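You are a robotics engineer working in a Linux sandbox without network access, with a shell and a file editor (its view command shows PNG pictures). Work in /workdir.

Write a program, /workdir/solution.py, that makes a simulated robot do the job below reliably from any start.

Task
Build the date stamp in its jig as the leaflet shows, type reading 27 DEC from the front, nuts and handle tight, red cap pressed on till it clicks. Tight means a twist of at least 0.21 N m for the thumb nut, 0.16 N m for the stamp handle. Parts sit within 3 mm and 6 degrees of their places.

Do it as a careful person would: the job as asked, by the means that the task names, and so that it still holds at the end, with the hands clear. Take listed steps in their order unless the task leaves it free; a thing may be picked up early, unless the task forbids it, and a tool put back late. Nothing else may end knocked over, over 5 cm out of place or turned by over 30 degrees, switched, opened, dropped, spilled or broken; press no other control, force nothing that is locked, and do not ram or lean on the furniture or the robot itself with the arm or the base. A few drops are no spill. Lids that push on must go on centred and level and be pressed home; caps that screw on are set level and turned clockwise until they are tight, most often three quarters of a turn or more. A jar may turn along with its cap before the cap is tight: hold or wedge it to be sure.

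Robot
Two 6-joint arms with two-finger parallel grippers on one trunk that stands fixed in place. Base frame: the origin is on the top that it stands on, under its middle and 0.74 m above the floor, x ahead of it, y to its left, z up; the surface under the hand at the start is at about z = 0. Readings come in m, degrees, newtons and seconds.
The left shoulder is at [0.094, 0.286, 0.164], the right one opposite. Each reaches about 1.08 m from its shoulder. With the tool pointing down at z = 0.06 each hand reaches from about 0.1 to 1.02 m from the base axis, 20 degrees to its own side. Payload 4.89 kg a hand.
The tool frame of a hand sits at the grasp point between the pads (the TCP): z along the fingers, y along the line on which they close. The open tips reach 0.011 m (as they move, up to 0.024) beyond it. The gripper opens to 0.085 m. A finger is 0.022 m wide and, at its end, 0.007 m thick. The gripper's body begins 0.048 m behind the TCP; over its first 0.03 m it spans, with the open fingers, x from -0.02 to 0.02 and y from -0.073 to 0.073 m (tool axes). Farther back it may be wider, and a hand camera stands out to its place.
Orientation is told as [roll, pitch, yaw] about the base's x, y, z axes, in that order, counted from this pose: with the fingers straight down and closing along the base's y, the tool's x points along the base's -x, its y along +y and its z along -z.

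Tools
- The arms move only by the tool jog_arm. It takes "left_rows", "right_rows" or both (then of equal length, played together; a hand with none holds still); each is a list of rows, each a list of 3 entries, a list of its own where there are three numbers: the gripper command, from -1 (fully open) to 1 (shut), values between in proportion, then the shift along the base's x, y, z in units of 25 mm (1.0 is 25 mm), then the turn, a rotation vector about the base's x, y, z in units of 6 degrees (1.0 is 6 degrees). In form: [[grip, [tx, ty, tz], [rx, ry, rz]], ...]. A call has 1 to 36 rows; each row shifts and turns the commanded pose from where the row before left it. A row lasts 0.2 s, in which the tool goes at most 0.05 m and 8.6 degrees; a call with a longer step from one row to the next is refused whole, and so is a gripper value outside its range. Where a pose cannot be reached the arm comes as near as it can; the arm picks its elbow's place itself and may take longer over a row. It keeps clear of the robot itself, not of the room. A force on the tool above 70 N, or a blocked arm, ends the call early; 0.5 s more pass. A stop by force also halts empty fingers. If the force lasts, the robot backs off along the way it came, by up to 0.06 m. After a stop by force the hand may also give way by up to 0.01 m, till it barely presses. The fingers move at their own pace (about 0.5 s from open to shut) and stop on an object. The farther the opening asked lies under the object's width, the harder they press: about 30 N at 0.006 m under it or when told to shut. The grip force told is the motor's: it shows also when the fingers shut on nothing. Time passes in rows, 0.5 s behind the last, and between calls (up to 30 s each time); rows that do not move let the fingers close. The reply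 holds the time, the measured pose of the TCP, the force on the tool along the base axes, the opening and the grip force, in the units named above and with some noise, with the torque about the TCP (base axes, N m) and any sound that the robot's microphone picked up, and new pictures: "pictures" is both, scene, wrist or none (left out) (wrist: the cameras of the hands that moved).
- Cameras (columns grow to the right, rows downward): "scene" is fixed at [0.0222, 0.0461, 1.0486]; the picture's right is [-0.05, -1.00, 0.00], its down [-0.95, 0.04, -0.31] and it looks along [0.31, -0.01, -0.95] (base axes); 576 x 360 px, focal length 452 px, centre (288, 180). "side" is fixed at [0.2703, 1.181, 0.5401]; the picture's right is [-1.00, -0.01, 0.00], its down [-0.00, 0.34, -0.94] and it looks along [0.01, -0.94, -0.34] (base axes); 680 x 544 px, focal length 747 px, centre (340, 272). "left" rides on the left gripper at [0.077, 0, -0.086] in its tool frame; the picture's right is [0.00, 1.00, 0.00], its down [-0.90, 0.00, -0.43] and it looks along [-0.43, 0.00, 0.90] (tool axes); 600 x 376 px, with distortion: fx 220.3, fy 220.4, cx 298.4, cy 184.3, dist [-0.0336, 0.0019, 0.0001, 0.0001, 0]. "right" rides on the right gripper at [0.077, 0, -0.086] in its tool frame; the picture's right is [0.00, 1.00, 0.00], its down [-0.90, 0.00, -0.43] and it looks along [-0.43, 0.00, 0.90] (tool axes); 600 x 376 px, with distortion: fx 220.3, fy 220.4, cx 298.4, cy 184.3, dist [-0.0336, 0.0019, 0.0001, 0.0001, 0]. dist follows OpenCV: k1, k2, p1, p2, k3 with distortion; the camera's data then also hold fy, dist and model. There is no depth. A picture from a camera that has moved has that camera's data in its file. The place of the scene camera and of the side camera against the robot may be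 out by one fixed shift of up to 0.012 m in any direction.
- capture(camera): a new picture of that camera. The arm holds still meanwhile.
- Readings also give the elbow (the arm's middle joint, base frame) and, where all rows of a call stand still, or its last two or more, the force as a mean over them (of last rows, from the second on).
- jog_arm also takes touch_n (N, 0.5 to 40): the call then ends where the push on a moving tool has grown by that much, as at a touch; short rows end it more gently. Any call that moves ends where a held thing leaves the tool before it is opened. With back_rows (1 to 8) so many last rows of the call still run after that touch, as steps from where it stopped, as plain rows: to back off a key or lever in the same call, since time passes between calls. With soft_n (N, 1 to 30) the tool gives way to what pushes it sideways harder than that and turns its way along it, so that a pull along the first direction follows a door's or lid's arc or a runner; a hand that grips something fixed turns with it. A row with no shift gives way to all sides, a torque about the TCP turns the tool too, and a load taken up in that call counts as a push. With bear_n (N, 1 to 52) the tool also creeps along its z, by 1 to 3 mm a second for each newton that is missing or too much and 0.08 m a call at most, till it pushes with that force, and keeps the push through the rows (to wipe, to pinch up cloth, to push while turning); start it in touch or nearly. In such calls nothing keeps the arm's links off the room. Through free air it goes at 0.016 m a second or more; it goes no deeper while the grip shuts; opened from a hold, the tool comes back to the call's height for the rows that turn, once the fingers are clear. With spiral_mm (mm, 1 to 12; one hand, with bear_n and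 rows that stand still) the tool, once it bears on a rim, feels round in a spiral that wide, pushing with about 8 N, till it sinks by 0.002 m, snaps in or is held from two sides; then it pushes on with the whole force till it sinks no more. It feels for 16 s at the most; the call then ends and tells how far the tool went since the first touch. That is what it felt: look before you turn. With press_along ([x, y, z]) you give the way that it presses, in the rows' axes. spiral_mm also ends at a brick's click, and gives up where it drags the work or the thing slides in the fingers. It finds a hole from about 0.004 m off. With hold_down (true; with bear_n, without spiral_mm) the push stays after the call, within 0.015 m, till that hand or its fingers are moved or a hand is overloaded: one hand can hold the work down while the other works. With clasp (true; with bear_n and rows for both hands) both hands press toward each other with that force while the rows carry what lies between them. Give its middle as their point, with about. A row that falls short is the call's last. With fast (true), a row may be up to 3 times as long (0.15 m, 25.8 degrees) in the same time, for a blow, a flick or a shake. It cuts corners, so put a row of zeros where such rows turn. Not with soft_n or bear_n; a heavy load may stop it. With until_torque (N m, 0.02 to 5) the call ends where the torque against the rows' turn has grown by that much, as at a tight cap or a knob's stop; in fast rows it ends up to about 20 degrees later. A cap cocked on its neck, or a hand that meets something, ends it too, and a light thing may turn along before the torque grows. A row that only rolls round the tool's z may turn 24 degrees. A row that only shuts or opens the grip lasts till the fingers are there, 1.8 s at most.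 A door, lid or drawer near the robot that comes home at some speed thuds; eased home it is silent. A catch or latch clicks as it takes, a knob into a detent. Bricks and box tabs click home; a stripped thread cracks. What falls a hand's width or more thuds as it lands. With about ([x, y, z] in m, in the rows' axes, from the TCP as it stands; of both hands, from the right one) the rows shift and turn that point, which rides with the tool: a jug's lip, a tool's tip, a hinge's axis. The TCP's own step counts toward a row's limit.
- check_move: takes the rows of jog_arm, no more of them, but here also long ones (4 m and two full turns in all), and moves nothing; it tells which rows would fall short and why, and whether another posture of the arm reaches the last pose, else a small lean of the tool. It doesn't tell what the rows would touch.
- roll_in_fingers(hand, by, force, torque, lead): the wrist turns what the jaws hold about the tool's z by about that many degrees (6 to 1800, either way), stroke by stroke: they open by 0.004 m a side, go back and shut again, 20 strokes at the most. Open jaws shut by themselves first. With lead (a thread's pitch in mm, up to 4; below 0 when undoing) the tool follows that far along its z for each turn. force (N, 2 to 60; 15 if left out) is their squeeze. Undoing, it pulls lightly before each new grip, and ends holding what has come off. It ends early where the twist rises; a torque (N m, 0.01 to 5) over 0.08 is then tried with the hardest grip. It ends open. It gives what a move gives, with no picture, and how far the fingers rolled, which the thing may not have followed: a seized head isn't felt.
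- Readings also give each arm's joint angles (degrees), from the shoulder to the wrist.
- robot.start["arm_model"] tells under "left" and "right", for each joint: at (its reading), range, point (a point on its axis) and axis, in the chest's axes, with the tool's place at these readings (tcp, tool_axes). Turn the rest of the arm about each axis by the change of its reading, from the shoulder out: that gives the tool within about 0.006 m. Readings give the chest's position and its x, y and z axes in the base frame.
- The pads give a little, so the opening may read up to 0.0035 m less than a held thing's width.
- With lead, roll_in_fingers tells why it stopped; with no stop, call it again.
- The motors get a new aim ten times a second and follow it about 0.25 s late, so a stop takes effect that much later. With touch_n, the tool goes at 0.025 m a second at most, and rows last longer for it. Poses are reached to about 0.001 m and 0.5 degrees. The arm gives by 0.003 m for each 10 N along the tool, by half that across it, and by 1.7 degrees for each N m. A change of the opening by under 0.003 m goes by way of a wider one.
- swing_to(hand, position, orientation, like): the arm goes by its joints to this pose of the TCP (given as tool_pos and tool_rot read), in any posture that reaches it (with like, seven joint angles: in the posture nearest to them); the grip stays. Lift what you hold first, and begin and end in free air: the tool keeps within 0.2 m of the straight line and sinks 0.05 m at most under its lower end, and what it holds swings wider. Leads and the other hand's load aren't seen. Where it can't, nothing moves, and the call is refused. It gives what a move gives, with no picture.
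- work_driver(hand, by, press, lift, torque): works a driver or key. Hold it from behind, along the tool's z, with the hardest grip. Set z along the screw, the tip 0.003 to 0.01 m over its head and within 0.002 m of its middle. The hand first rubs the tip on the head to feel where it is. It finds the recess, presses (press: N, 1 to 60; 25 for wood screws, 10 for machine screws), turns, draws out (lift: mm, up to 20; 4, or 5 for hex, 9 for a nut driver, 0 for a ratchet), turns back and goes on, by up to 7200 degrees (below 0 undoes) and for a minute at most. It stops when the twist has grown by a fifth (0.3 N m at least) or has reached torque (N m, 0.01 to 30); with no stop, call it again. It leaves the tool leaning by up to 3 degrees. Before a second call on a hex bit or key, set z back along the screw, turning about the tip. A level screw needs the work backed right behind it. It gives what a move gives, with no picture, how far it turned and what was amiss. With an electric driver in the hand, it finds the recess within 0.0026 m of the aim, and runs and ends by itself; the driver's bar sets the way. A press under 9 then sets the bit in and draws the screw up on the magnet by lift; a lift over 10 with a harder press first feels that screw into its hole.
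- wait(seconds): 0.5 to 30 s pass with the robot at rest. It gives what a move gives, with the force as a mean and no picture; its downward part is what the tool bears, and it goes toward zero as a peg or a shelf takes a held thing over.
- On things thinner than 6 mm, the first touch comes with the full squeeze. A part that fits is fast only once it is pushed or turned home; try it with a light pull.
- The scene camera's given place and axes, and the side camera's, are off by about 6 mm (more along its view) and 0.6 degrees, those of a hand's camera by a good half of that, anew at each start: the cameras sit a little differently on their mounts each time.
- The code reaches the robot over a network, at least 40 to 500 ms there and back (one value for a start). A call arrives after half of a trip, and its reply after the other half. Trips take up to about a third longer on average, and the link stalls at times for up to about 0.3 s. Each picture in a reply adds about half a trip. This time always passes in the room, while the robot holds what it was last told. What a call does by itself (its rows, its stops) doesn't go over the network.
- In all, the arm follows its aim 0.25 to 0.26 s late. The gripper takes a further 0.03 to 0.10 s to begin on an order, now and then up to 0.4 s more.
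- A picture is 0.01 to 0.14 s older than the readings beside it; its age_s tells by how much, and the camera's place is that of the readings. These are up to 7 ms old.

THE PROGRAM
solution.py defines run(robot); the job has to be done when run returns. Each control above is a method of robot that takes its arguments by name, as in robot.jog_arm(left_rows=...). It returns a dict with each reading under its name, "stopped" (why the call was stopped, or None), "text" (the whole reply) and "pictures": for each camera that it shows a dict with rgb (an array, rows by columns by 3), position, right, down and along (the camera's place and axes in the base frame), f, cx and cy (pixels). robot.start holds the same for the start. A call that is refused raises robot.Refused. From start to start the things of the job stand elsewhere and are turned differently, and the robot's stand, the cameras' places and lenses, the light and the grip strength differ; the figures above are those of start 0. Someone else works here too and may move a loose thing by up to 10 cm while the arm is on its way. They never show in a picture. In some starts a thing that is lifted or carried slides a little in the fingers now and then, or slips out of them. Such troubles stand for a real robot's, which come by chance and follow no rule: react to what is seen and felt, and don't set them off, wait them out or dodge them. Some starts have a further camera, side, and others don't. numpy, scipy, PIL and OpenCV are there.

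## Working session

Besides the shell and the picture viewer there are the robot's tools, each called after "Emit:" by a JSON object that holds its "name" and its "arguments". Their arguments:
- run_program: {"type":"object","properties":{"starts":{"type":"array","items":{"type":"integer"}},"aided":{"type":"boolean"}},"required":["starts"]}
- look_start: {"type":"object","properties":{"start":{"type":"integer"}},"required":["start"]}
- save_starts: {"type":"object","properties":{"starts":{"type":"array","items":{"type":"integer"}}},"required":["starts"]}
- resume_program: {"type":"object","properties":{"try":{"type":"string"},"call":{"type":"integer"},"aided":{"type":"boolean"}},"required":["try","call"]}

Start 0 reads:
t: 0.0
left_tool_pos: [0.502, 0.3937, 0.2702]
left_tool_rot: [0.0, 0.0, 0.0]
left_contact_force: [-0.2, -0.6, -0.4]
left_ft_torque: [0.02, -0.02, 0.0]
left_gripper_width: 0.0852
left_grasp_force: 0.1
left_joint angles: [-14.2, -8.6, 0.0, 109.1, 100.6, 90.0, -14.2]
left_elbow: [-0.0017, 0.3961, 0.5844]
right_tool_pos: [0.5578, -0.0599, 0.3107]
right_tool_rot: [0.0, 0.0, 0.0]
right_contact_force: [-0.4, 0.2, 0.3]
right_ft_torque: [-0.02, -0.01, 0.04]
right_gripper_width: 0.0853
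right_grasp_force: 0.1
right_joint angles: [23.3, 14.8, 0.0, 78.5, 93.3, 90.0, 23.3]
right_elbow: [0.1574, -0.373, 0.5725]
chest position: [0.0001, 0.0, 0.1641]
chest axes: [[1.0, 0.0, 0.0], [0.0, 1.0, 0.0], [0.0, 0.0, 1.0]]
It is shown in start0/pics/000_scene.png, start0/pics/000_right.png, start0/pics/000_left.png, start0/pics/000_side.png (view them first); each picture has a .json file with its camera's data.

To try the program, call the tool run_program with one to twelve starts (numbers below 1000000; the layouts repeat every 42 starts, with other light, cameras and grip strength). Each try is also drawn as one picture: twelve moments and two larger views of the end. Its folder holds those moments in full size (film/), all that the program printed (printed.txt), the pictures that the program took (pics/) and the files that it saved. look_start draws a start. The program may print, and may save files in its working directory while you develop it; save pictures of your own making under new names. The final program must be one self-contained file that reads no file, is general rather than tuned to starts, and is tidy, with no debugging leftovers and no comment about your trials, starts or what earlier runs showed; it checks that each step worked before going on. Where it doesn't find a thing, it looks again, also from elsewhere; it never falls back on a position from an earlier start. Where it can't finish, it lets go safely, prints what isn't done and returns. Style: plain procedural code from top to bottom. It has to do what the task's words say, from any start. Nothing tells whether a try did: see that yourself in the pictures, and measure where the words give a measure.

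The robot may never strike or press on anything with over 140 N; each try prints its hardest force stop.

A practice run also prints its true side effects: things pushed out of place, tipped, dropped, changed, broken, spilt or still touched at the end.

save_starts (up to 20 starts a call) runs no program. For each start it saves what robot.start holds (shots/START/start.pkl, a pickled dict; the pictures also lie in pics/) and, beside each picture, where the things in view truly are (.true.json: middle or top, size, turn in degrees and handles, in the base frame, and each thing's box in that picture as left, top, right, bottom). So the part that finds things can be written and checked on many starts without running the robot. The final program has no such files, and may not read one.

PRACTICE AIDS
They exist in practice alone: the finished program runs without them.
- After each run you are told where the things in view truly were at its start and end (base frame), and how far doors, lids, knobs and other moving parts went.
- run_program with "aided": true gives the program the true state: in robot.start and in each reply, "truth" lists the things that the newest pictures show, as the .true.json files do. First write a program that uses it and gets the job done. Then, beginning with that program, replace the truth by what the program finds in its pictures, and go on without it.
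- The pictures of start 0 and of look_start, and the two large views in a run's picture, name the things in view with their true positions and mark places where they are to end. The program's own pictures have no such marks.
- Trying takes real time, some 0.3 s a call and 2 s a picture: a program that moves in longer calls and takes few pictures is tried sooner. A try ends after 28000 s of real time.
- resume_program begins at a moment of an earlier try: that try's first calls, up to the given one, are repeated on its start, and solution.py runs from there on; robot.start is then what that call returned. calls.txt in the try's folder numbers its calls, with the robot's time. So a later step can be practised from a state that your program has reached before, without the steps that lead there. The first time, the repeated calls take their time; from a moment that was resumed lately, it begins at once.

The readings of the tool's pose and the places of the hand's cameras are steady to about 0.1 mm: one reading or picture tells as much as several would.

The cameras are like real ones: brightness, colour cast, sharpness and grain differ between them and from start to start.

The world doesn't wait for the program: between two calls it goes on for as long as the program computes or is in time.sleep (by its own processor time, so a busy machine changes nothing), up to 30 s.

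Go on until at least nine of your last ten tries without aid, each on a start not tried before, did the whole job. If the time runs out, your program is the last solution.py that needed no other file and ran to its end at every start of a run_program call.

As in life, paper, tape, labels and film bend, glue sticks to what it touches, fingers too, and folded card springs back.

```bash
cd /workdir; ls -laR . | head -50; cat start0/pics/*.json; nproc; free -g; python3 -V
```

```text
.:
total 16
drwxr-xr-x  4 agent agent 4096 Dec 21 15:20 .
drwxr-xr-x 22 root  root  4096 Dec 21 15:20 ..
drwxr-xr-x  2 agent agent 4096 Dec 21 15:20 pics
drwxr-xr-x  3 agent agent 4096 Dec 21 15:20 start0

./pics:
total 8
drwxr-xr-x 2 agent agent 4096 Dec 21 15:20 .
drwxr-xr-x 4 agent agent 4096 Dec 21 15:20 ..

./start0:
total 12
drwxr-xr-x 3 agent agent 4096 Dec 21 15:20 .
drwxr-xr-x 4 agent agent 4096 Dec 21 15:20 ..
drwxr-xr-x 2 agent agent 4096 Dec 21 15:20 pics

./start0/pics:
total 1284
drwxr-xr-x 2 agent agent   4096 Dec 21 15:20 .
drwxr-xr-x 3 agent agent   4096 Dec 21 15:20 ..
-rw-r--r-- 1 agent agent    271 Jan  1  1970 000_left.json
-rw-r--r-- 1 agent agent 252616 Jan  1  1970 000_left.png
-rw-r--r-- 1 agent agent    272 Jan  1  1970 000_right.json
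-rw-r--r-- 1 agent agent 289603 Jan  1  1970 000_right.png
-rw-r--r-- 1 agent agent    197 Jan  1  1970 000_scene.json
-rw-r--r-- 1 agent agent 298828 Jan  1  1970 000_scene.png
-rw-r--r-- 1 agent agent    198 Jan  1  1970 000_side.json
-rw-r--r-- 1 agent agent 443468 Jan  1  1970 000_side.png
{"position": [0.4251, 0.3941, 0.3567], "right": [0.0001, 1.0, 0.0003], "down": [0.903, -0.0003, 0.4296], "along": [0.4296, 0.0002, -0.903], "f": 220.3, "cx": 298.4, "cy": 184.3, "fy": 220.4, "dist": [-0.0336, 0.0019, 0.0001, 0.0001, 0], "model": "radial", "age_s": 0.095}{"position": [0.4809, -0.0599, 0.3967], "right": [-0.0, 1.0, 0.0005], "down": [0.9028, -0.0002, 0.4299], "along": [0.4299, 0.0005, -0.9028], "f": 220.3, "cx": 298.4, "cy": 184.3, "fy": 220.4, "dist": [-0.0336, 0.0019, 0.0001, 0.0001, 0], "model": "radial", "age_s": 0.121}{"position": [0.0222, 0.0461, 1.0486], "right": [-0.0457, -0.999, 0.0], "down": [-0.9491, 0.0435, -0.312], "along": [0.3117, -0.0143, -0.9501], "f": 452.2, "cx": 288.0, "cy": 180.0, "age_s": 0.125}{"position": [0.2703, 1.181, 0.5401], "right": [-0.9999, -0.0121, 0.0], "down": [-0.0041, 0.3391, -0.9407], "along": [0.0114, -0.9407, -0.3391], "f": 747.3, "cx": 340.0, "cy": 272.0, "age_s": 0.114}2
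               total        used        free      shared  buff/cache   available
Mem:               3           0           3           0           0           3
Swap:              0           0           0
Python 3.13.15
```

View /workdir/start0/pics/000_scene.png

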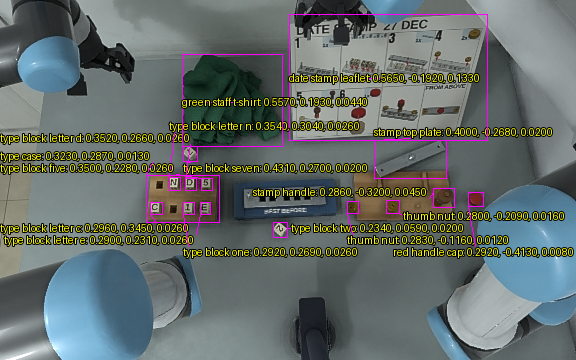

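View /workdir/start0/pics/000_right.png

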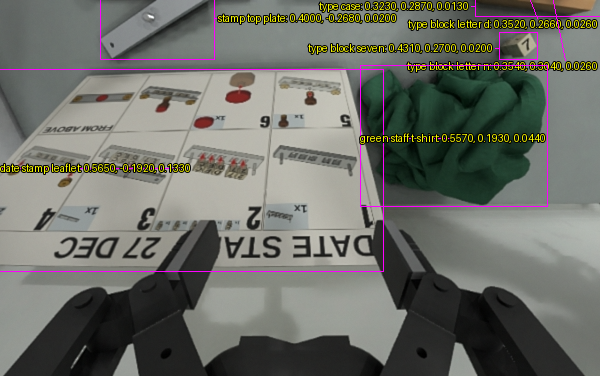

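View /workdir/start0/pics/000_left.png

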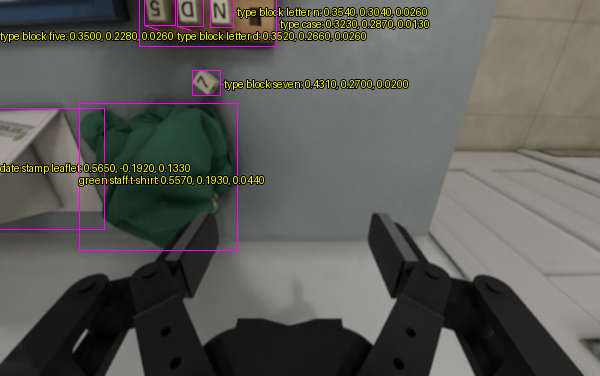

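View /workdir/start0/pics/000_side.png

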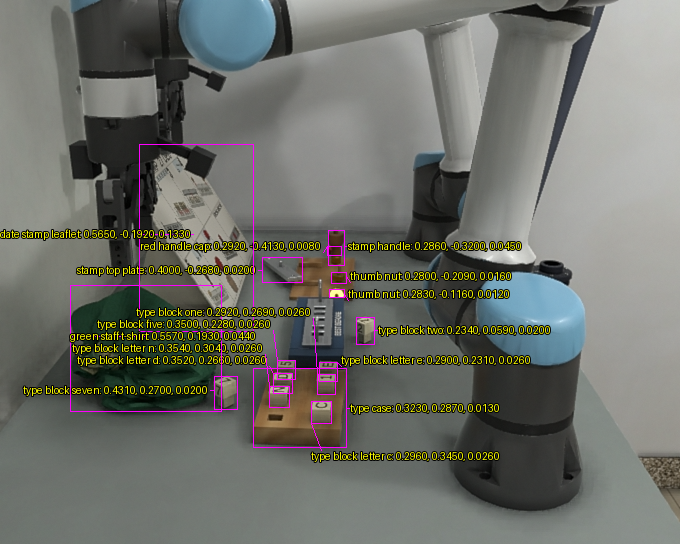

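Emit:
{"name": "save_starts", "arguments": {"starts": [0,1,2,3,4,5,6,7,8,9,10,11,12,13,14,15,16,17,18,19]}}

```text
shots/0: start.pkl, pics/000_scene.true.json, pics/000_right.true.json, pics/000_left.true.json, pics/000_side.true.json
shots/1: start.pkl, pics/000_scene.true.json, pics/000_right.true.json, pics/000_left.true.json, pics/000_side.true.json
shots/2: start.pkl, pics/000_scene.true.json, pics/000_right.true.json, pics/000_left.true.json, pics/000_side.true.json
shots/3: start.pkl, pics/000_scene.true.json, pics/000_right.true.json, pics/000_left.true.json, pics/000_side.true.json
shots/4: start.pkl, pics/000_scene.true.json, pics/000_right.true.json, pics/000_left.true.json, pics/000_side.true.json
shots/5: start.pkl, pics/000_scene.true.json, pics/000_right.true.json, pics/000_left.true.json, pics/000_side.true.json
shots/6: start.pkl, pics/000_scene.true.json, pics/000_right.true.json, pics/000_left.true.json, pics/000_side.true.json
shots/7: start.pkl, pics/000_scene.true.json, pics/000_right.true.json, pics/000_left.true.json, pics/000_side.true.json
shots/8: start.pkl, pics/000_scene.true.json, pics/000_right.true.json, pics/000_left.true.json, pics/000_side.true.json
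shots/9: start.pkl, pics/000_scene.true.json, pics/000_right.true.json, pics/000_left.true.json, pics/000_side.true.json
shots/10: start.pkl, pics/000_scene.true.json, pics/000_right.true.json, pics/000_left.true.json, pics/000_side.true.json
shots/11: start.pkl, pics/000_scene.true.json, pics/000_right.true.json, pics/000_left.true.json, pics/000_side.true.json
shots/12: start.pkl, pics/000_scene.true.json, pics/000_right.true.json, pics/000_left.true.json, pics/000_side.true.json
shots/13: start.pkl, pics/000_scene.true.json, pics/000_right.true.json, pics/000_left.true.json, pics/000_side.true.json
shots/14: start.pkl, pics/000_scene.true.json, pics/000_right.true.json, pics/000_left.true.json, pics/000_side.true.json
shots/15: start.pkl, pics/000_scene.true.json, pics/000_right.true.json, pics/000_left.true.json, pics/000_side.true.json
shots/16: start.pkl, pics/000_scene.true.json, pics/000_right.true.json, pics/000_left.true.json, pics/000_side.true.json
shots/17: start.pkl, pics/000_scene.true.json, pics/000_right.true.json, pics/000_left.true.json, pics/000_side.true.json
shots/18: start.pkl, pics/000_scene.true.json, pics/000_right.true.json, pics/000_left.true.json, pics/000_side.true.json
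shots/19: start.pkl, pics/000_scene.true.json, pics/000_right.true.json, pics/000_left.true.json, pics/000_side.true.json
```

Emit:
{"name": "save_starts", "arguments": {"starts": [20,21,22,23,24,25,26,27,28,29,30,31,32,33,34,35,36,37,38,39]}}

```text
shots/20: start.pkl, pics/000_scene.true.json, pics/000_right.true.json, pics/000_left.true.json, pics/000_side.true.json
shots/21: start.pkl, pics/000_scene.true.json, pics/000_right.true.json, pics/000_left.true.json, pics/000_side.true.json
shots/22: start.pkl, pics/000_scene.true.json, pics/000_right.true.json, pics/000_left.true.json, pics/000_side.true.json
shots/23: start.pkl, pics/000_scene.true.json, pics/000_right.true.json, pics/000_left.true.json, pics/000_side.true.json
shots/24: start.pkl, pics/000_scene.true.json, pics/000_right.true.json, pics/000_left.true.json, pics/000_side.true.json
shots/25: start.pkl, pics/000_scene.true.json, pics/000_right.true.json, pics/000_left.true.json, pics/000_side.true.json
shots/26: start.pkl, pics/000_scene.true.json, pics/000_right.true.json, pics/000_left.true.json, pics/000_side.true.json
shots/27: start.pkl, pics/000_scene.true.json, pics/000_right.true.json, pics/000_left.true.json, pics/000_side.true.json
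shots/28: start.pkl, pics/000_scene.true.json, pics/000_right.true.json, pics/000_left.true.json, pics/000_side.true.json
shots/29: start.pkl, pics/000_scene.true.json, pics/000_right.true.json, pics/000_left.true.json, pics/000_side.true.json
shots/30: start.pkl, pics/000_scene.true.json, pics/000_right.true.json, pics/000_left.true.json, pics/000_side.true.json
shots/31: start.pkl, pics/000_scene.true.json, pics/000_right.true.json, pics/000_left.true.json, pics/000_side.true.json
shots/32: start.pkl, pics/000_scene.true.json, pics/000_right.true.json, pics/000_left.true.json, pics/000_side.true.json
shots/33: start.pkl, pics/000_scene.true.json, pics/000_right.true.json, pics/000_left.true.json, pics/000_side.true.json
shots/34: start.pkl, pics/000_scene.true.json, pics/000_right.true.json, pics/000_left.true.json, pics/000_side.true.json
shots/35: start.pkl, pics/000_scene.true.json, pics/000_right.true.json, pics/000_left.true.json, pics/000_side.true.json
shots/36: start.pkl, pics/000_scene.true.json, pics/000_right.true.json, pics/000_left.true.json, pics/000_side.true.json
shots/37: start.pkl, pics/000_scene.true.json, pics/000_right.true.json, pics/000_left.true.json, pics/000_side.true.json
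shots/38: start.pkl, pics/000_scene.true.json, pics/000_right.true.json, pics/000_left.true.json, pics/000_side.true.json
shots/39: start.pkl, pics/000_scene.true.json, pics/000_right.true.json, pics/000_left.true.json, pics/000_side.true.json
```

```bash
cd /workdir; ls -R shots/0; cat shots/0/pics/000_scene.true.json; python3 -c "
import pickle
d=pickle.load(open('shots/0/start.pkl','rb'))
for k,v in d.items():
    if k=='pictures':
        for c,p in v.items(): print(c,{a:(b if a!='rgb' else b.shape) for a,b in p.items()})
    else: print(k,v)
"; pip list 2>/dev/null
```

```text
shots/0:
pics
start.pkl

shots/0/pics:
000_left.json
000_left.png
000_left.true.json
000_right.json
000_right.png
000_right.true.json
000_scene.json
000_scene.png
000_scene.true.json
000_side.json
000_side.png
000_side.true.json
{"time_s": 0.0, "things": [{"name": "type block letter c", "centre": [0.296, 0.345, 0.026], "size": [0.02, 0.024, 0.04], "yaw": -93.0, "tilt": 0, "foot_top_z": [0.006, 0.046], "box": [150, 202, 162, 214]}, {"name": "type block seven", "centre": [0.431, 0.27, 0.02], "size": [0.02, 0.024, 0.04], "yaw": 138.0, "tilt": 0, "foot_top_z": [0.0, 0.04], "box": [183, 146, 197, 161]}, {"name": "type block letter e", "centre": [0.29, 0.231, 0.026], "size": [0.02, 0.024, 0.04], "yaw": -93.0, "tilt": 0, "foot_top_z": [0.006, 0.046], "box": [200, 202, 210, 214]}, {"name": "type block two", "centre": [0.234, 0.059, 0.02], "size": [0.02, 0.024, 0.04], "yaw": 138.0, "tilt": 0, "foot_top_z": [0.0, 0.04], "box": [273, 222, 287, 237]}, {"name": "type block letter d", "centre": [0.352, 0.266, 0.026], "size": [0.02, 0.024, 0.04], "yaw": -93.0, "tilt": 0, "foot_top_z": [0.006, 0.046], "box": [185, 178, 196, 190]}, {"name": "stamp top plate", "centre": [0.4, -0.268, 0.02], "size": [0.19, 0.028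, 0.021], "yaw": 112.0, "tilt": 6, "foot_top_z": [0.0, 0.04], "box": [374, 140, 446, 178]}, {"name": "thumb nut", "centre": [0.283, -0.116, 0.012], "size": [0.028, 0.028, 0.015], "yaw": -118.0, "tilt": 53, "foot_top_z": [-0.007, 0.031], "box": [347, 201, 358, 213]}, {"name": "thumb nut", "centre": [0.28, -0.209, 0.016], "size": [0.028, 0.028, 0.015], "yaw": -92.0, "tilt": 0, "foot_top_z": [0.008, 0.023], "box": [386, 200, 399, 213]}, {"name": "stamp handle", "centre": [0.286, -0.32, 0.045], "size": [0.034, 0.034, 0.073], "yaw": -42.0, "tilt": 0, "foot_top_z": [0.008, 0.081], "box": [433, 188, 454, 207]}, {"name": "red handle cap", "centre": [0.292, -0.413, 0.008], "size": [0.032, 0.032, 0.015], "yaw": -31.0, "tilt": 0, "foot_top_z": [0.0, 0.015], "box": [468, 192, 483, 206]}, {"name": "date stamp leaflet", "centre": [0.565, -0.192, 0.133], "size": [0.42, 0.193, 0.265], "yaw": -89.0, "tilt": 0, "foot_top_z": [0.0, 0.265], "box": [289, 14, 487, 140]}, {"name": "type block letter n", "centre": [0.354, 0.304, 0.026], "size": [0.02, 0.024, 0.04], "yaw": -93.0, "tilt": 0, "foot_top_z": [0.006, 0.046], "box": [169, 177, 180, 190]}, {"name": "green staff t-shirt", "centre": [0.557, 0.193, 0.044], "corners": [[0.466, 0.264, 0.003], [0.492, 0.045, 0.007], [0.641, 0.092, 0.002], [0.62, 0.268, 0.061]], "top_z": 0.144, "box": [182, 54, 282, 146]}, {"name": "type block five", "centre": [0.35, 0.228, 0.026], "size": [0.02, 0.024, 0.04], "yaw": -93.0, "tilt": 0, "foot_top_z": [0.006, 0.046], "box": [201, 178, 212, 190]}, {"name": "type case", "centre": [0.323, 0.287, 0.013], "size": [0.16, 0.11, 0.026], "yaw": -93.0, "tilt": 0, "foot_top_z": [0.0, 0.026], "box": [146, 175, 219, 222]}, {"name": "type block one", "centre": [0.292, 0.269, 0.026], "size": [0.02, 0.024, 0.04], "yaw": -93.0,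 "tilt": 0, "foot_top_z": [0.006, 0.046], "box": [183, 202, 194, 214]}]}stopped None
text t: 0.0
left_tool_pos: [0.502, 0.3937, 0.2702]
left_tool_rot: [0.0, 0.0, 0.0]
left_contact_force: [-0.2, -0.6, -0.4]
left_ft_torque: [0.02, -0.02, 0.0]
left_gripper_width: 0.0852
left_grasp_force: 0.1
left_joint angles: [-14.2, -8.6, 0.0, 109.1, 100.6, 90.0, -14.2]
left_elbow: [-0.0017, 0.3961, 0.5844]
right_tool_pos: [0.5578, -0.0599, 0.3107]
right_tool_rot: [0.0, 0.0, 0.0]
right_contact_force: [-0.4, 0.2, 0.3]
right_ft_torque: [-0.02, -0.01, 0.04]
right_gripper_width: 0.0853
right_grasp_force: 0.1
right_joint angles: [23.3, 14.8, 0.0, 78.5, 93.3, 90.0, 23.3]
right_elbow: [0.1574, -0.373, 0.5725]
chest position: [0.0001, 0.0, 0.1641]
chest axes: [[1.0, 0.0, 0.0], [0.0, 1.0, 0.0], [0.0, 0.0, 1.0]]
t 0.0
left_tool_pos [0.502, 0.3937, 0.2702]
left_tool_rot [0.0, 0.0, 0.0]
left_contact_force [-0.2, -0.6, -0.4]
left_ft_torque [0.02, -0.02, 0.0]
left_gripper_width 0.0852
left_grasp_force 0.1
left_joint angles [-14.2, -8.6, 0.0, 109.1, 100.6, 90.0, -14.2]
left_elbow [-0.0017, 0.3961, 0.5844]
right_tool_pos [0.5578, -0.0599, 0.3107]
right_tool_rot [0.0, 0.0, 0.0]
right_contact_force [-0.4, 0.2, 0.3]
right_ft_torque [-0.02, -0.01, 0.04]
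right_gripper_width 0.0853
right_grasp_force 0.1
right_joint angles [23.3, 14.8, 0.0, 78.5, 93.3, 90.0, 23.3]
right_elbow [0.1574, -0.373, 0.5725]
chest position [0.0001, 0.0, 0.1641]
chest axes [[1.0, 0.0, 0.0], [0.0, 1.0, 0.0], [0.0, 0.0, 1.0]]
scene {'position': array([0.0222, 0.0461, 1.0486]), 'right': array([-0.0457, -0.999 ,  0.    ]), 'down': array([-0.9491,  0.0435, -0.312 ]), 'along': array([ 0.3117, -0.0143, -0.9501]), 'f': 452.2, 'cx': 288.0, 'cy': 180.0, 'age_s': 0.125, 'rgb': (360, 576, 3)}
right {'position': array([ 0.4809, -0.0599,  0.3967]), 'right': array([-0.e+00,  1.e+00,  5.e-04]), 'down': array([ 9.028e-01, -2.000e-04,  4.299e-01]), 'along': array([ 4.299e-01,  5.000e-04, -9.028e-01]), 'f': 220.3, 'cx': 298.4, 'cy': 184.3, 'fy': 220.4, 'dist': array([-0.0336,  0.0019,  0.0001,  0.0001,  0.    ]), 'model': 'radial', 'age_s': 0.121, 'rgb': (376, 600, 3)}
left {'position': array([0.4251, 0.3941, 0.3567]), 'right': array([1.e-04, 1.e+00, 3.e-04]), 'down': array([ 9.030e-01, -3.000e-04,  4.296e-01]), 'along': array([ 4.296e-01,  2.000e-04, -9.030e-01]), 'f': 220.3, 'cx': 298.4, 'cy': 184.3, 'fy': 220.4, 'dist': array([-0.0336,  0.0019,  0.0001,  0.0001,  0.    ]), 'model': 'radial', 'age_s': 0.095, 'rgb': (376, 600, 3)}
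side {'position': array([0.2703, 1.181 , 0.5401]), 'right': array([-0.9999, -0.0121,  0.    ]), 'down': array([-0.0041,  0.3391, -0.9407]), 'along': array([ 0.0114, -0.9407, -0.3391]), 'f': 747.3, 'cx': 340.0, 'cy': 272.0, 'age_s': 0.114, 'rgb': (544, 680, 3)}
arm_model {'left': {'at': [-14.22, -8.56, 0.0, 109.14, 100.58, 90.0, -14.22], 'range': [[-170.0, 170.0], [-95.0, 112.0], [0.0, 0.0], [2.0, 164.0], [-66.0, 273.0], [-170.0, 170.0], [-175.0, 175.0]], 'point': [[0.06, 0.42, 0.0], [0.0939, 0.2862, 0.0], [0.0939, 0.2862, 0.0], [0.0004, 0.3977, 0.4203], [0.3739, 0.4923, 0.3483], [0.4051, 0.3692, 0.3483], [0.5021, 0.3937, 0.2483]], 'axis': [[0.0, 0.0, -1.0], [-0.2456, 0.9694, 0.0], [0.0, 0.0, 0.0], [-0.2456, 0.9694, 0.0], [0.2456, -0.9694, 0.0], [0.9694, 0.2456, -0.0001], [0.0001, 0.0001, 1.0]], 'slides': [False, False, False, False, False, False, False], 'tcp': [0.502, 0.3937, 0.1063], 'tool_axes': [[-1.0, 0.0, 0.0001], [0.0, 1.0, -0.0001], [-0.0001, -0.0001, -1.0]]}, 'right': {'at': [23.28, 14.75, 0.0, 78.54, 93.28, 90.0, 23.28], 'range': [[-170.0, 170.0], [-95.0, 112.0], [0.0, 0.0], [2.0, 164.0], [-66.0, 273.0], [-170.0, 170.0], [-175.0, 175.0]], 'point': [[0.06, -0.42, 0.0], [0.0055, -0.2932, 0.0], [0.0055, -0.2932, 0.0], [0.1566, -0.3708, 0.411], [0.5161, -0.2161, 0.3886], [0.4659, -0.0994, 0.3886], [0.5578, -0.0599, 0.2885]], 'axis': [[0.0, 0.0, 1.0], [-0.3953, 0.9186, 0.0], [0.0, 0.0, 0.0], [-0.3953, 0.9186, 0.0], [0.3953, -0.9186, 0.0], [-0.9186, -0.3953, 0.0], [-0.0001, 0.0, -1.0]], 'slides': [False, False, False, False, False, False, False], 'tcp': [0.5578, -0.0599, 0.1465], 'tool_axes': [[-1.0, 0.0, 0.0001], [0.0, 1.0, 0.0], [-0.0001, 0.0, -1.0]]}}
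```

Emit:
{"name": "save_starts", "arguments": {"starts": [40,41]}}

```text
shots/40: start.pkl, pics/000_scene.true.json, pics/000_right.true.json, pics/000_left.true.json, pics/000_side.true.json
shots/41: start.pkl, pics/000_scene.true.json, pics/000_right.true.json, pics/000_left.true.json, pics/000_side.true.json
```

```bash
cd /workdir; mkdir -p v; python3 -c "
import numpy, scipy, cv2, PIL; print(numpy.__version__, scipy.__version__, cv2.__version__, PIL.__version__)
import pkgutil; print([m.name for m in pkgutil.iter_modules() if 'site-packages' in str(m.module_finder)])
import pickle, numpy as np
from PIL import Image
d=pickle.load(open('shots/0/start.pkl','rb'))
im=Image.fromarray(d['scene']['rgb']); im.resize((576*3,360*3),Image.LANCZOS).save('v/s0.png')
ims=[]
for s in range(12):
    d=pickle.load(open(f'shots/{s}/start.pkl','rb')); ims.append(d['scene']['rgb']); print(s,[ (k,d[k]['rgb'].shape, d[k]['f']) for k in ('scene','side','left','right') if k in d])
"
```

```text
2.3.5 1.16.1 4.12.0 12.3.0
['OpenGL', 'PIL', 'absl', 'etils', 'fsspec', 'glfw', 'importlib_resources', 'mujoco', 'numpy', 'scipy', 'typing_extensions', 'zipp']Traceback (most recent call last):
  File "<string>", line 7, in <module>
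    im=Image.fromarray(d['scene']['rgb']); im.resize((576*3,360*3),Image.LANCZOS).save('v/s0.png')
                       ~^^^^^^^^^
KeyError: 'scene'
```

View /workdir/v/s0.png

```text
The path /workdir/v/s0.png does not exist. Please provide a valid path.
```

```bash
cd /workdir; python3 -c "
import pickle, numpy as np
from PIL import Image
d=pickle.load(open('shots/0/start.pkl','rb'))['pictures']
im=Image.fromarray(d['scene']['rgb']); im.resize((576*3,360*3),Image.LANCZOS).save('v/s0.png')
ims=[]
for s in range(42):
    d=pickle.load(open(f'shots/{s}/start.pkl','rb'))['pictures']; ims.append(d['scene']['rgb']); print(s,[ (k,d[k]['rgb'].shape[:2], d[k]['f']) for k in ('scene','side','left','right') if k in d], d['scene']['position'], d['scene']['along'])
for k in range(4):
    L=ims[k*12:k*12+12]
    while len(L)<12: L.append(L[0]*0)
    Image.fromarray(np.vstack([np.hstack(L[i*3:i*3+3]) for i in range(4)])).save(f'v/m{k}.png')
"
```

```text
0 [('scene', (360, 576), 452.2), ('side', (544, 680), 747.3), ('left', (376, 600), 220.3), ('right', (376, 600), 220.3)] [0.0222 0.0461 1.0486] [ 0.3117 -0.0143 -0.9501]
1 [('scene', (360, 576), 483.8), ('side', (544, 680), 640.4), ('left', (376, 600), 220.3), ('right', (376, 600), 220.3)] [ 0.0118 -0.0124  1.097 ] [ 0.2895  0.0251 -0.9569]
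2 [('scene', (360, 576), 379.9), ('side', (544, 680), 501.5), ('left', (376, 600), 220.3), ('right', (376, 600), 220.3)] [-0.0435 -0.0787  1.0401] [ 0.3034  0.0043 -0.9528]
3 [('scene', (360, 576), 377.6), ('side', (544, 680), 582.2), ('left', (376, 600), 220.3), ('right', (376, 600), 220.3)] [ 0.063 -0.062  1.038] [ 0.302   0.0873 -0.9493]
4 [('scene', (360, 576), 217.7), ('side', (544, 680), 747.3), ('left', (376, 600), 220.3), ('right', (376, 600), 220.3)] [-0.0978  0.0033  0.8215] [ 0.3607  0.0195 -0.9325]
5 [('scene', (360, 576), 389.9), ('side', (544, 680), 730.5), ('left', (376, 600), 220.3), ('right', (376, 600), 220.3)] [-0.0646  0.0727  1.0518] [ 0.3468 -0.0293 -0.9375]
6 [('scene', (360, 576), 267.2), ('side', (544, 680), 540.7), ('left', (376, 600), 220.3), ('right', (376, 600), 220.3)] [-0.0917 -0.0167  0.8275] [ 0.4324 -0.1061 -0.8954]
7 [('scene', (360, 576), 480.8), ('side', (544, 680), 747.3), ('left', (376, 600), 220.3), ('right', (376, 600), 220.3)] [0.082  0.0429 1.1126] [ 0.2293 -0.0137 -0.9733]
8 [('scene', (360, 576), 494.5), ('side', (544, 680), 739.9), ('left', (376, 600), 220.3), ('right', (376, 600), 220.3)] [-0.0232  0.0328  1.0069] [ 0.4265  0.007  -0.9045]
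9 [('scene', (360, 576), 445.2), ('side', (544, 680), 747.3), ('left', (376, 600), 220.3), ('right', (376, 600), 220.3)] [ 0.0209 -0.0434  1.0659] [ 0.3631  0.0452 -0.9307]
10 [('scene', (360, 576), 445.8), ('side', (544, 680), 747.3), ('left', (376, 600), 220.3), ('right', (376, 600), 220.3)] [0.0578 0.0832 1.0591] [ 0.2569 -0.0615 -0.9645]
11 [('scene', (360, 576), 363.2), ('side', (544, 680), 740.3), ('left', (376, 600), 220.3), ('right', (376, 600), 220.3)] [0.2023 0.1981 1.0552] [ 0.0854 -0.2979 -0.9508]
12 [('scene', (360, 576), 396.7), ('side', (544, 680), 747.3), ('left', (376, 600), 220.3), ('right', (376, 600), 220.3)] [ 0.0209 -0.0471  1.0716] [ 0.2502  0.0257 -0.9679]
13 [('scene', (360, 576), 494.5), ('side', (544, 680), 717.9), ('left', (376, 600), 220.3), ('right', (376, 600), 220.3)] [0.0503 0.0156 1.4272] [ 0.2123 -0.0691 -0.9748]
14 [('scene', (360, 576), 441.3), ('side', (544, 680), 533.7), ('left', (376, 600), 220.3), ('right', (376, 600), 220.3)] [-0.0568  0.053   1.0926] [ 0.3839  0.022  -0.9231]
15 [('scene', (360, 576), 427.5), ('side', (544, 680), 624.2), ('left', (376, 600), 220.3), ('right', (376, 600), 220.3)] [0.1444 0.0237 1.0939] [ 0.1565  0.024  -0.9874]
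16 [('scene', (360, 576), 376.8), ('side', (544, 680), 747.3), ('left', (376, 600), 220.3), ('right', (376, 600), 220.3)] [0.1558 0.0268 1.0531] [ 0.142  -0.0907 -0.9857]
17 [('scene', (360, 576), 442.8), ('side', (544, 680), 722.6), ('left', (376, 600), 220.3), ('right', (376, 600), 220.3)] [ 0.0782 -0.1561  1.056 ] [ 0.3314  0.1677 -0.9285]
18 [('scene', (360, 576), 494.5), ('side', (544, 680), 717.3), ('left', (376, 600), 220.3), ('right', (376, 600), 220.3)] [ 0.0755 -0.0269  1.0406] [ 0.255   0.0234 -0.9667]
19 [('scene', (360, 576), 494.5), ('side', (544, 680), 693.4), ('left', (376, 600), 220.3), ('right', (376, 600), 220.3)] [8.000e-04 1.058e-01 1.042e+00] [ 0.4107 -0.079  -0.9083]
20 [('scene', (360, 576), 251.2), ('side', (544, 680), 747.3), ('left', (376, 600), 220.3), ('right', (376, 600), 220.3)] [-0.0897 -0.0251  0.8312] [ 0.4617 -0.1648 -0.8716]
21 [('scene', (360, 576), 494.5), ('side', (544, 680), 675.4), ('left', (376, 600), 220.3), ('right', (376, 600), 220.3)] [-0.0463  0.1015  1.3744] [ 0.3177 -0.0927 -0.9436]
22 [('scene', (360, 576), 275.6), ('side', (544, 680), 652.7), ('left', (376, 600), 220.3), ('right', (376, 600), 220.3)] [-0.0958 -0.0155  0.8241] [ 0.3886 -0.0937 -0.9166]
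23 [('scene', (360, 576), 354.3), ('side', (544, 680), 747.3), ('left', (376, 600), 220.3), ('right', (376, 600), 220.3)] [0.0398 0.1167 1.0634] [ 0.1995 -0.2051 -0.9582]
24 [('scene', (360, 576), 494.5), ('side', (544, 680), 747.3), ('left', (376, 600), 220.3), ('right', (376, 600), 220.3)] [-0.0215 -0.0854  1.0567] [ 0.3492  0.0175 -0.9369]
25 [('scene', (360, 576), 428.9), ('side', (544, 680), 594.7), ('left', (376, 600), 220.3), ('right', (376, 600), 220.3)] [-0.0356 -0.0823  1.0262] [ 0.3861  0.0546 -0.9208]
26 [('scene', (360, 576), 494.5), ('side', (544, 680), 713.2), ('left', (376, 600), 220.3), ('right', (376, 600), 220.3)] [0.0617 0.0785 1.0596] [ 0.2839 -0.0172 -0.9587]
27 [('scene', (360, 576), 355.3), ('side', (544, 680), 747.3), ('left', (376, 600), 220.3), ('right', (376, 600), 220.3)] [-0.018   0.0262  1.0893] [ 0.2599 -0.0522 -0.9642]
28 [('scene', (360, 576), 349.8), ('side', (544, 680), 531.3), ('left', (376, 600), 220.3), ('right', (376, 600), 220.3)] [-0.1005  0.051   0.9882] [ 0.3356 -0.1043 -0.9362]
29 [('scene', (360, 576), 264.3), ('side', (544, 680), 708.9), ('left', (376, 600), 220.3), ('right', (376, 600), 220.3)] [-0.0918 -0.0183  0.8277] [ 0.4319 -0.1152 -0.8945]
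30 [('scene', (360, 576), 441.3), ('side', (544, 680), 669.9), ('left', (376, 600), 220.3), ('right', (376, 600), 220.3)] [ 0.2776 -0.0141  1.1004] [ 0.0396 -0.0174 -0.9991]
31 [('scene', (360, 576), 386.9), ('side', (544, 680), 644.8), ('left', (376, 600), 220.3), ('right', (376, 600), 220.3)] [ 0.0855 -0.2915  1.0652] [ 0.3081  0.3352 -0.8904]
32 [('scene', (360, 576), 494.5), ('side', (544, 680), 620.8), ('left', (376, 600), 220.3), ('right', (376, 600), 220.3)] [-0.0726 -0.0113  1.0857] [ 0.3943  0.0395 -0.9181]
33 [('scene', (360, 576), 231.2), ('side', (544, 680), 744.2), ('left', (376, 600), 220.3), ('right', (376, 600), 220.3)] [-0.0925  0.0063  0.8256] [ 0.4167  0.0388 -0.9082]
34 [('scene', (360, 576), 292.2), ('side', (544, 680), 564.6), ('left', (376, 600), 220.3), ('right', (376, 600), 220.3)] [-0.0943 -0.0202  0.8261] [ 0.4085 -0.1252 -0.9041]
35 [('scene', (360, 576), 372.5), ('side', (544, 680), 720.9), ('left', (376, 600), 220.3), ('right', (376, 600), 220.3)] [ 0.2505 -0.0736  1.0843] [ 0.065   0.097  -0.9932]
36 [('scene', (360, 576), 238.6), ('side', (544, 680), 747.3), ('left', (376, 600), 220.3), ('right', (376, 600), 220.3)] [-0.0925 -0.0041  0.8254] [ 0.4153 -0.0252 -0.9093]
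37 [('scene', (360, 576), 246.2), ('side', (544, 680), 747.3), ('left', (376, 600), 220.3), ('right', (376, 600), 220.3)] [-0.0887  0.007   0.8286] [ 0.4562  0.045  -0.8888]
38 [('scene', (360, 576), 380.9), ('side', (544, 680), 553.0), ('left', (376, 600), 220.3), ('right', (376, 600), 220.3)] [-0.1221  0.0548  1.0251] [ 0.3764 -0.0337 -0.9258]
39 [('scene', (360, 576), 444.0), ('side', (544, 680), 747.3), ('left', (376, 600), 220.3), ('right', (376, 600), 220.3)] [-0.0016  0.1849  1.0535] [ 0.3825 -0.1782 -0.9066]
40 [('scene', (360, 576), 437.5), ('side', (544, 680), 747.3), ('left', (376, 600), 220.3), ('right', (376, 600), 220.3)] [ 0.2002 -0.1041  1.1116] [ 0.0573  0.0904 -0.9943]
41 [('scene', (360, 576), 250.2), ('side', (544, 680), 741.5), ('left', (376, 600), 220.3), ('right', (376, 600), 220.3)] [-0.099  -0.0186  0.8225] [ 0.3606 -0.1098 -0.9262]
```

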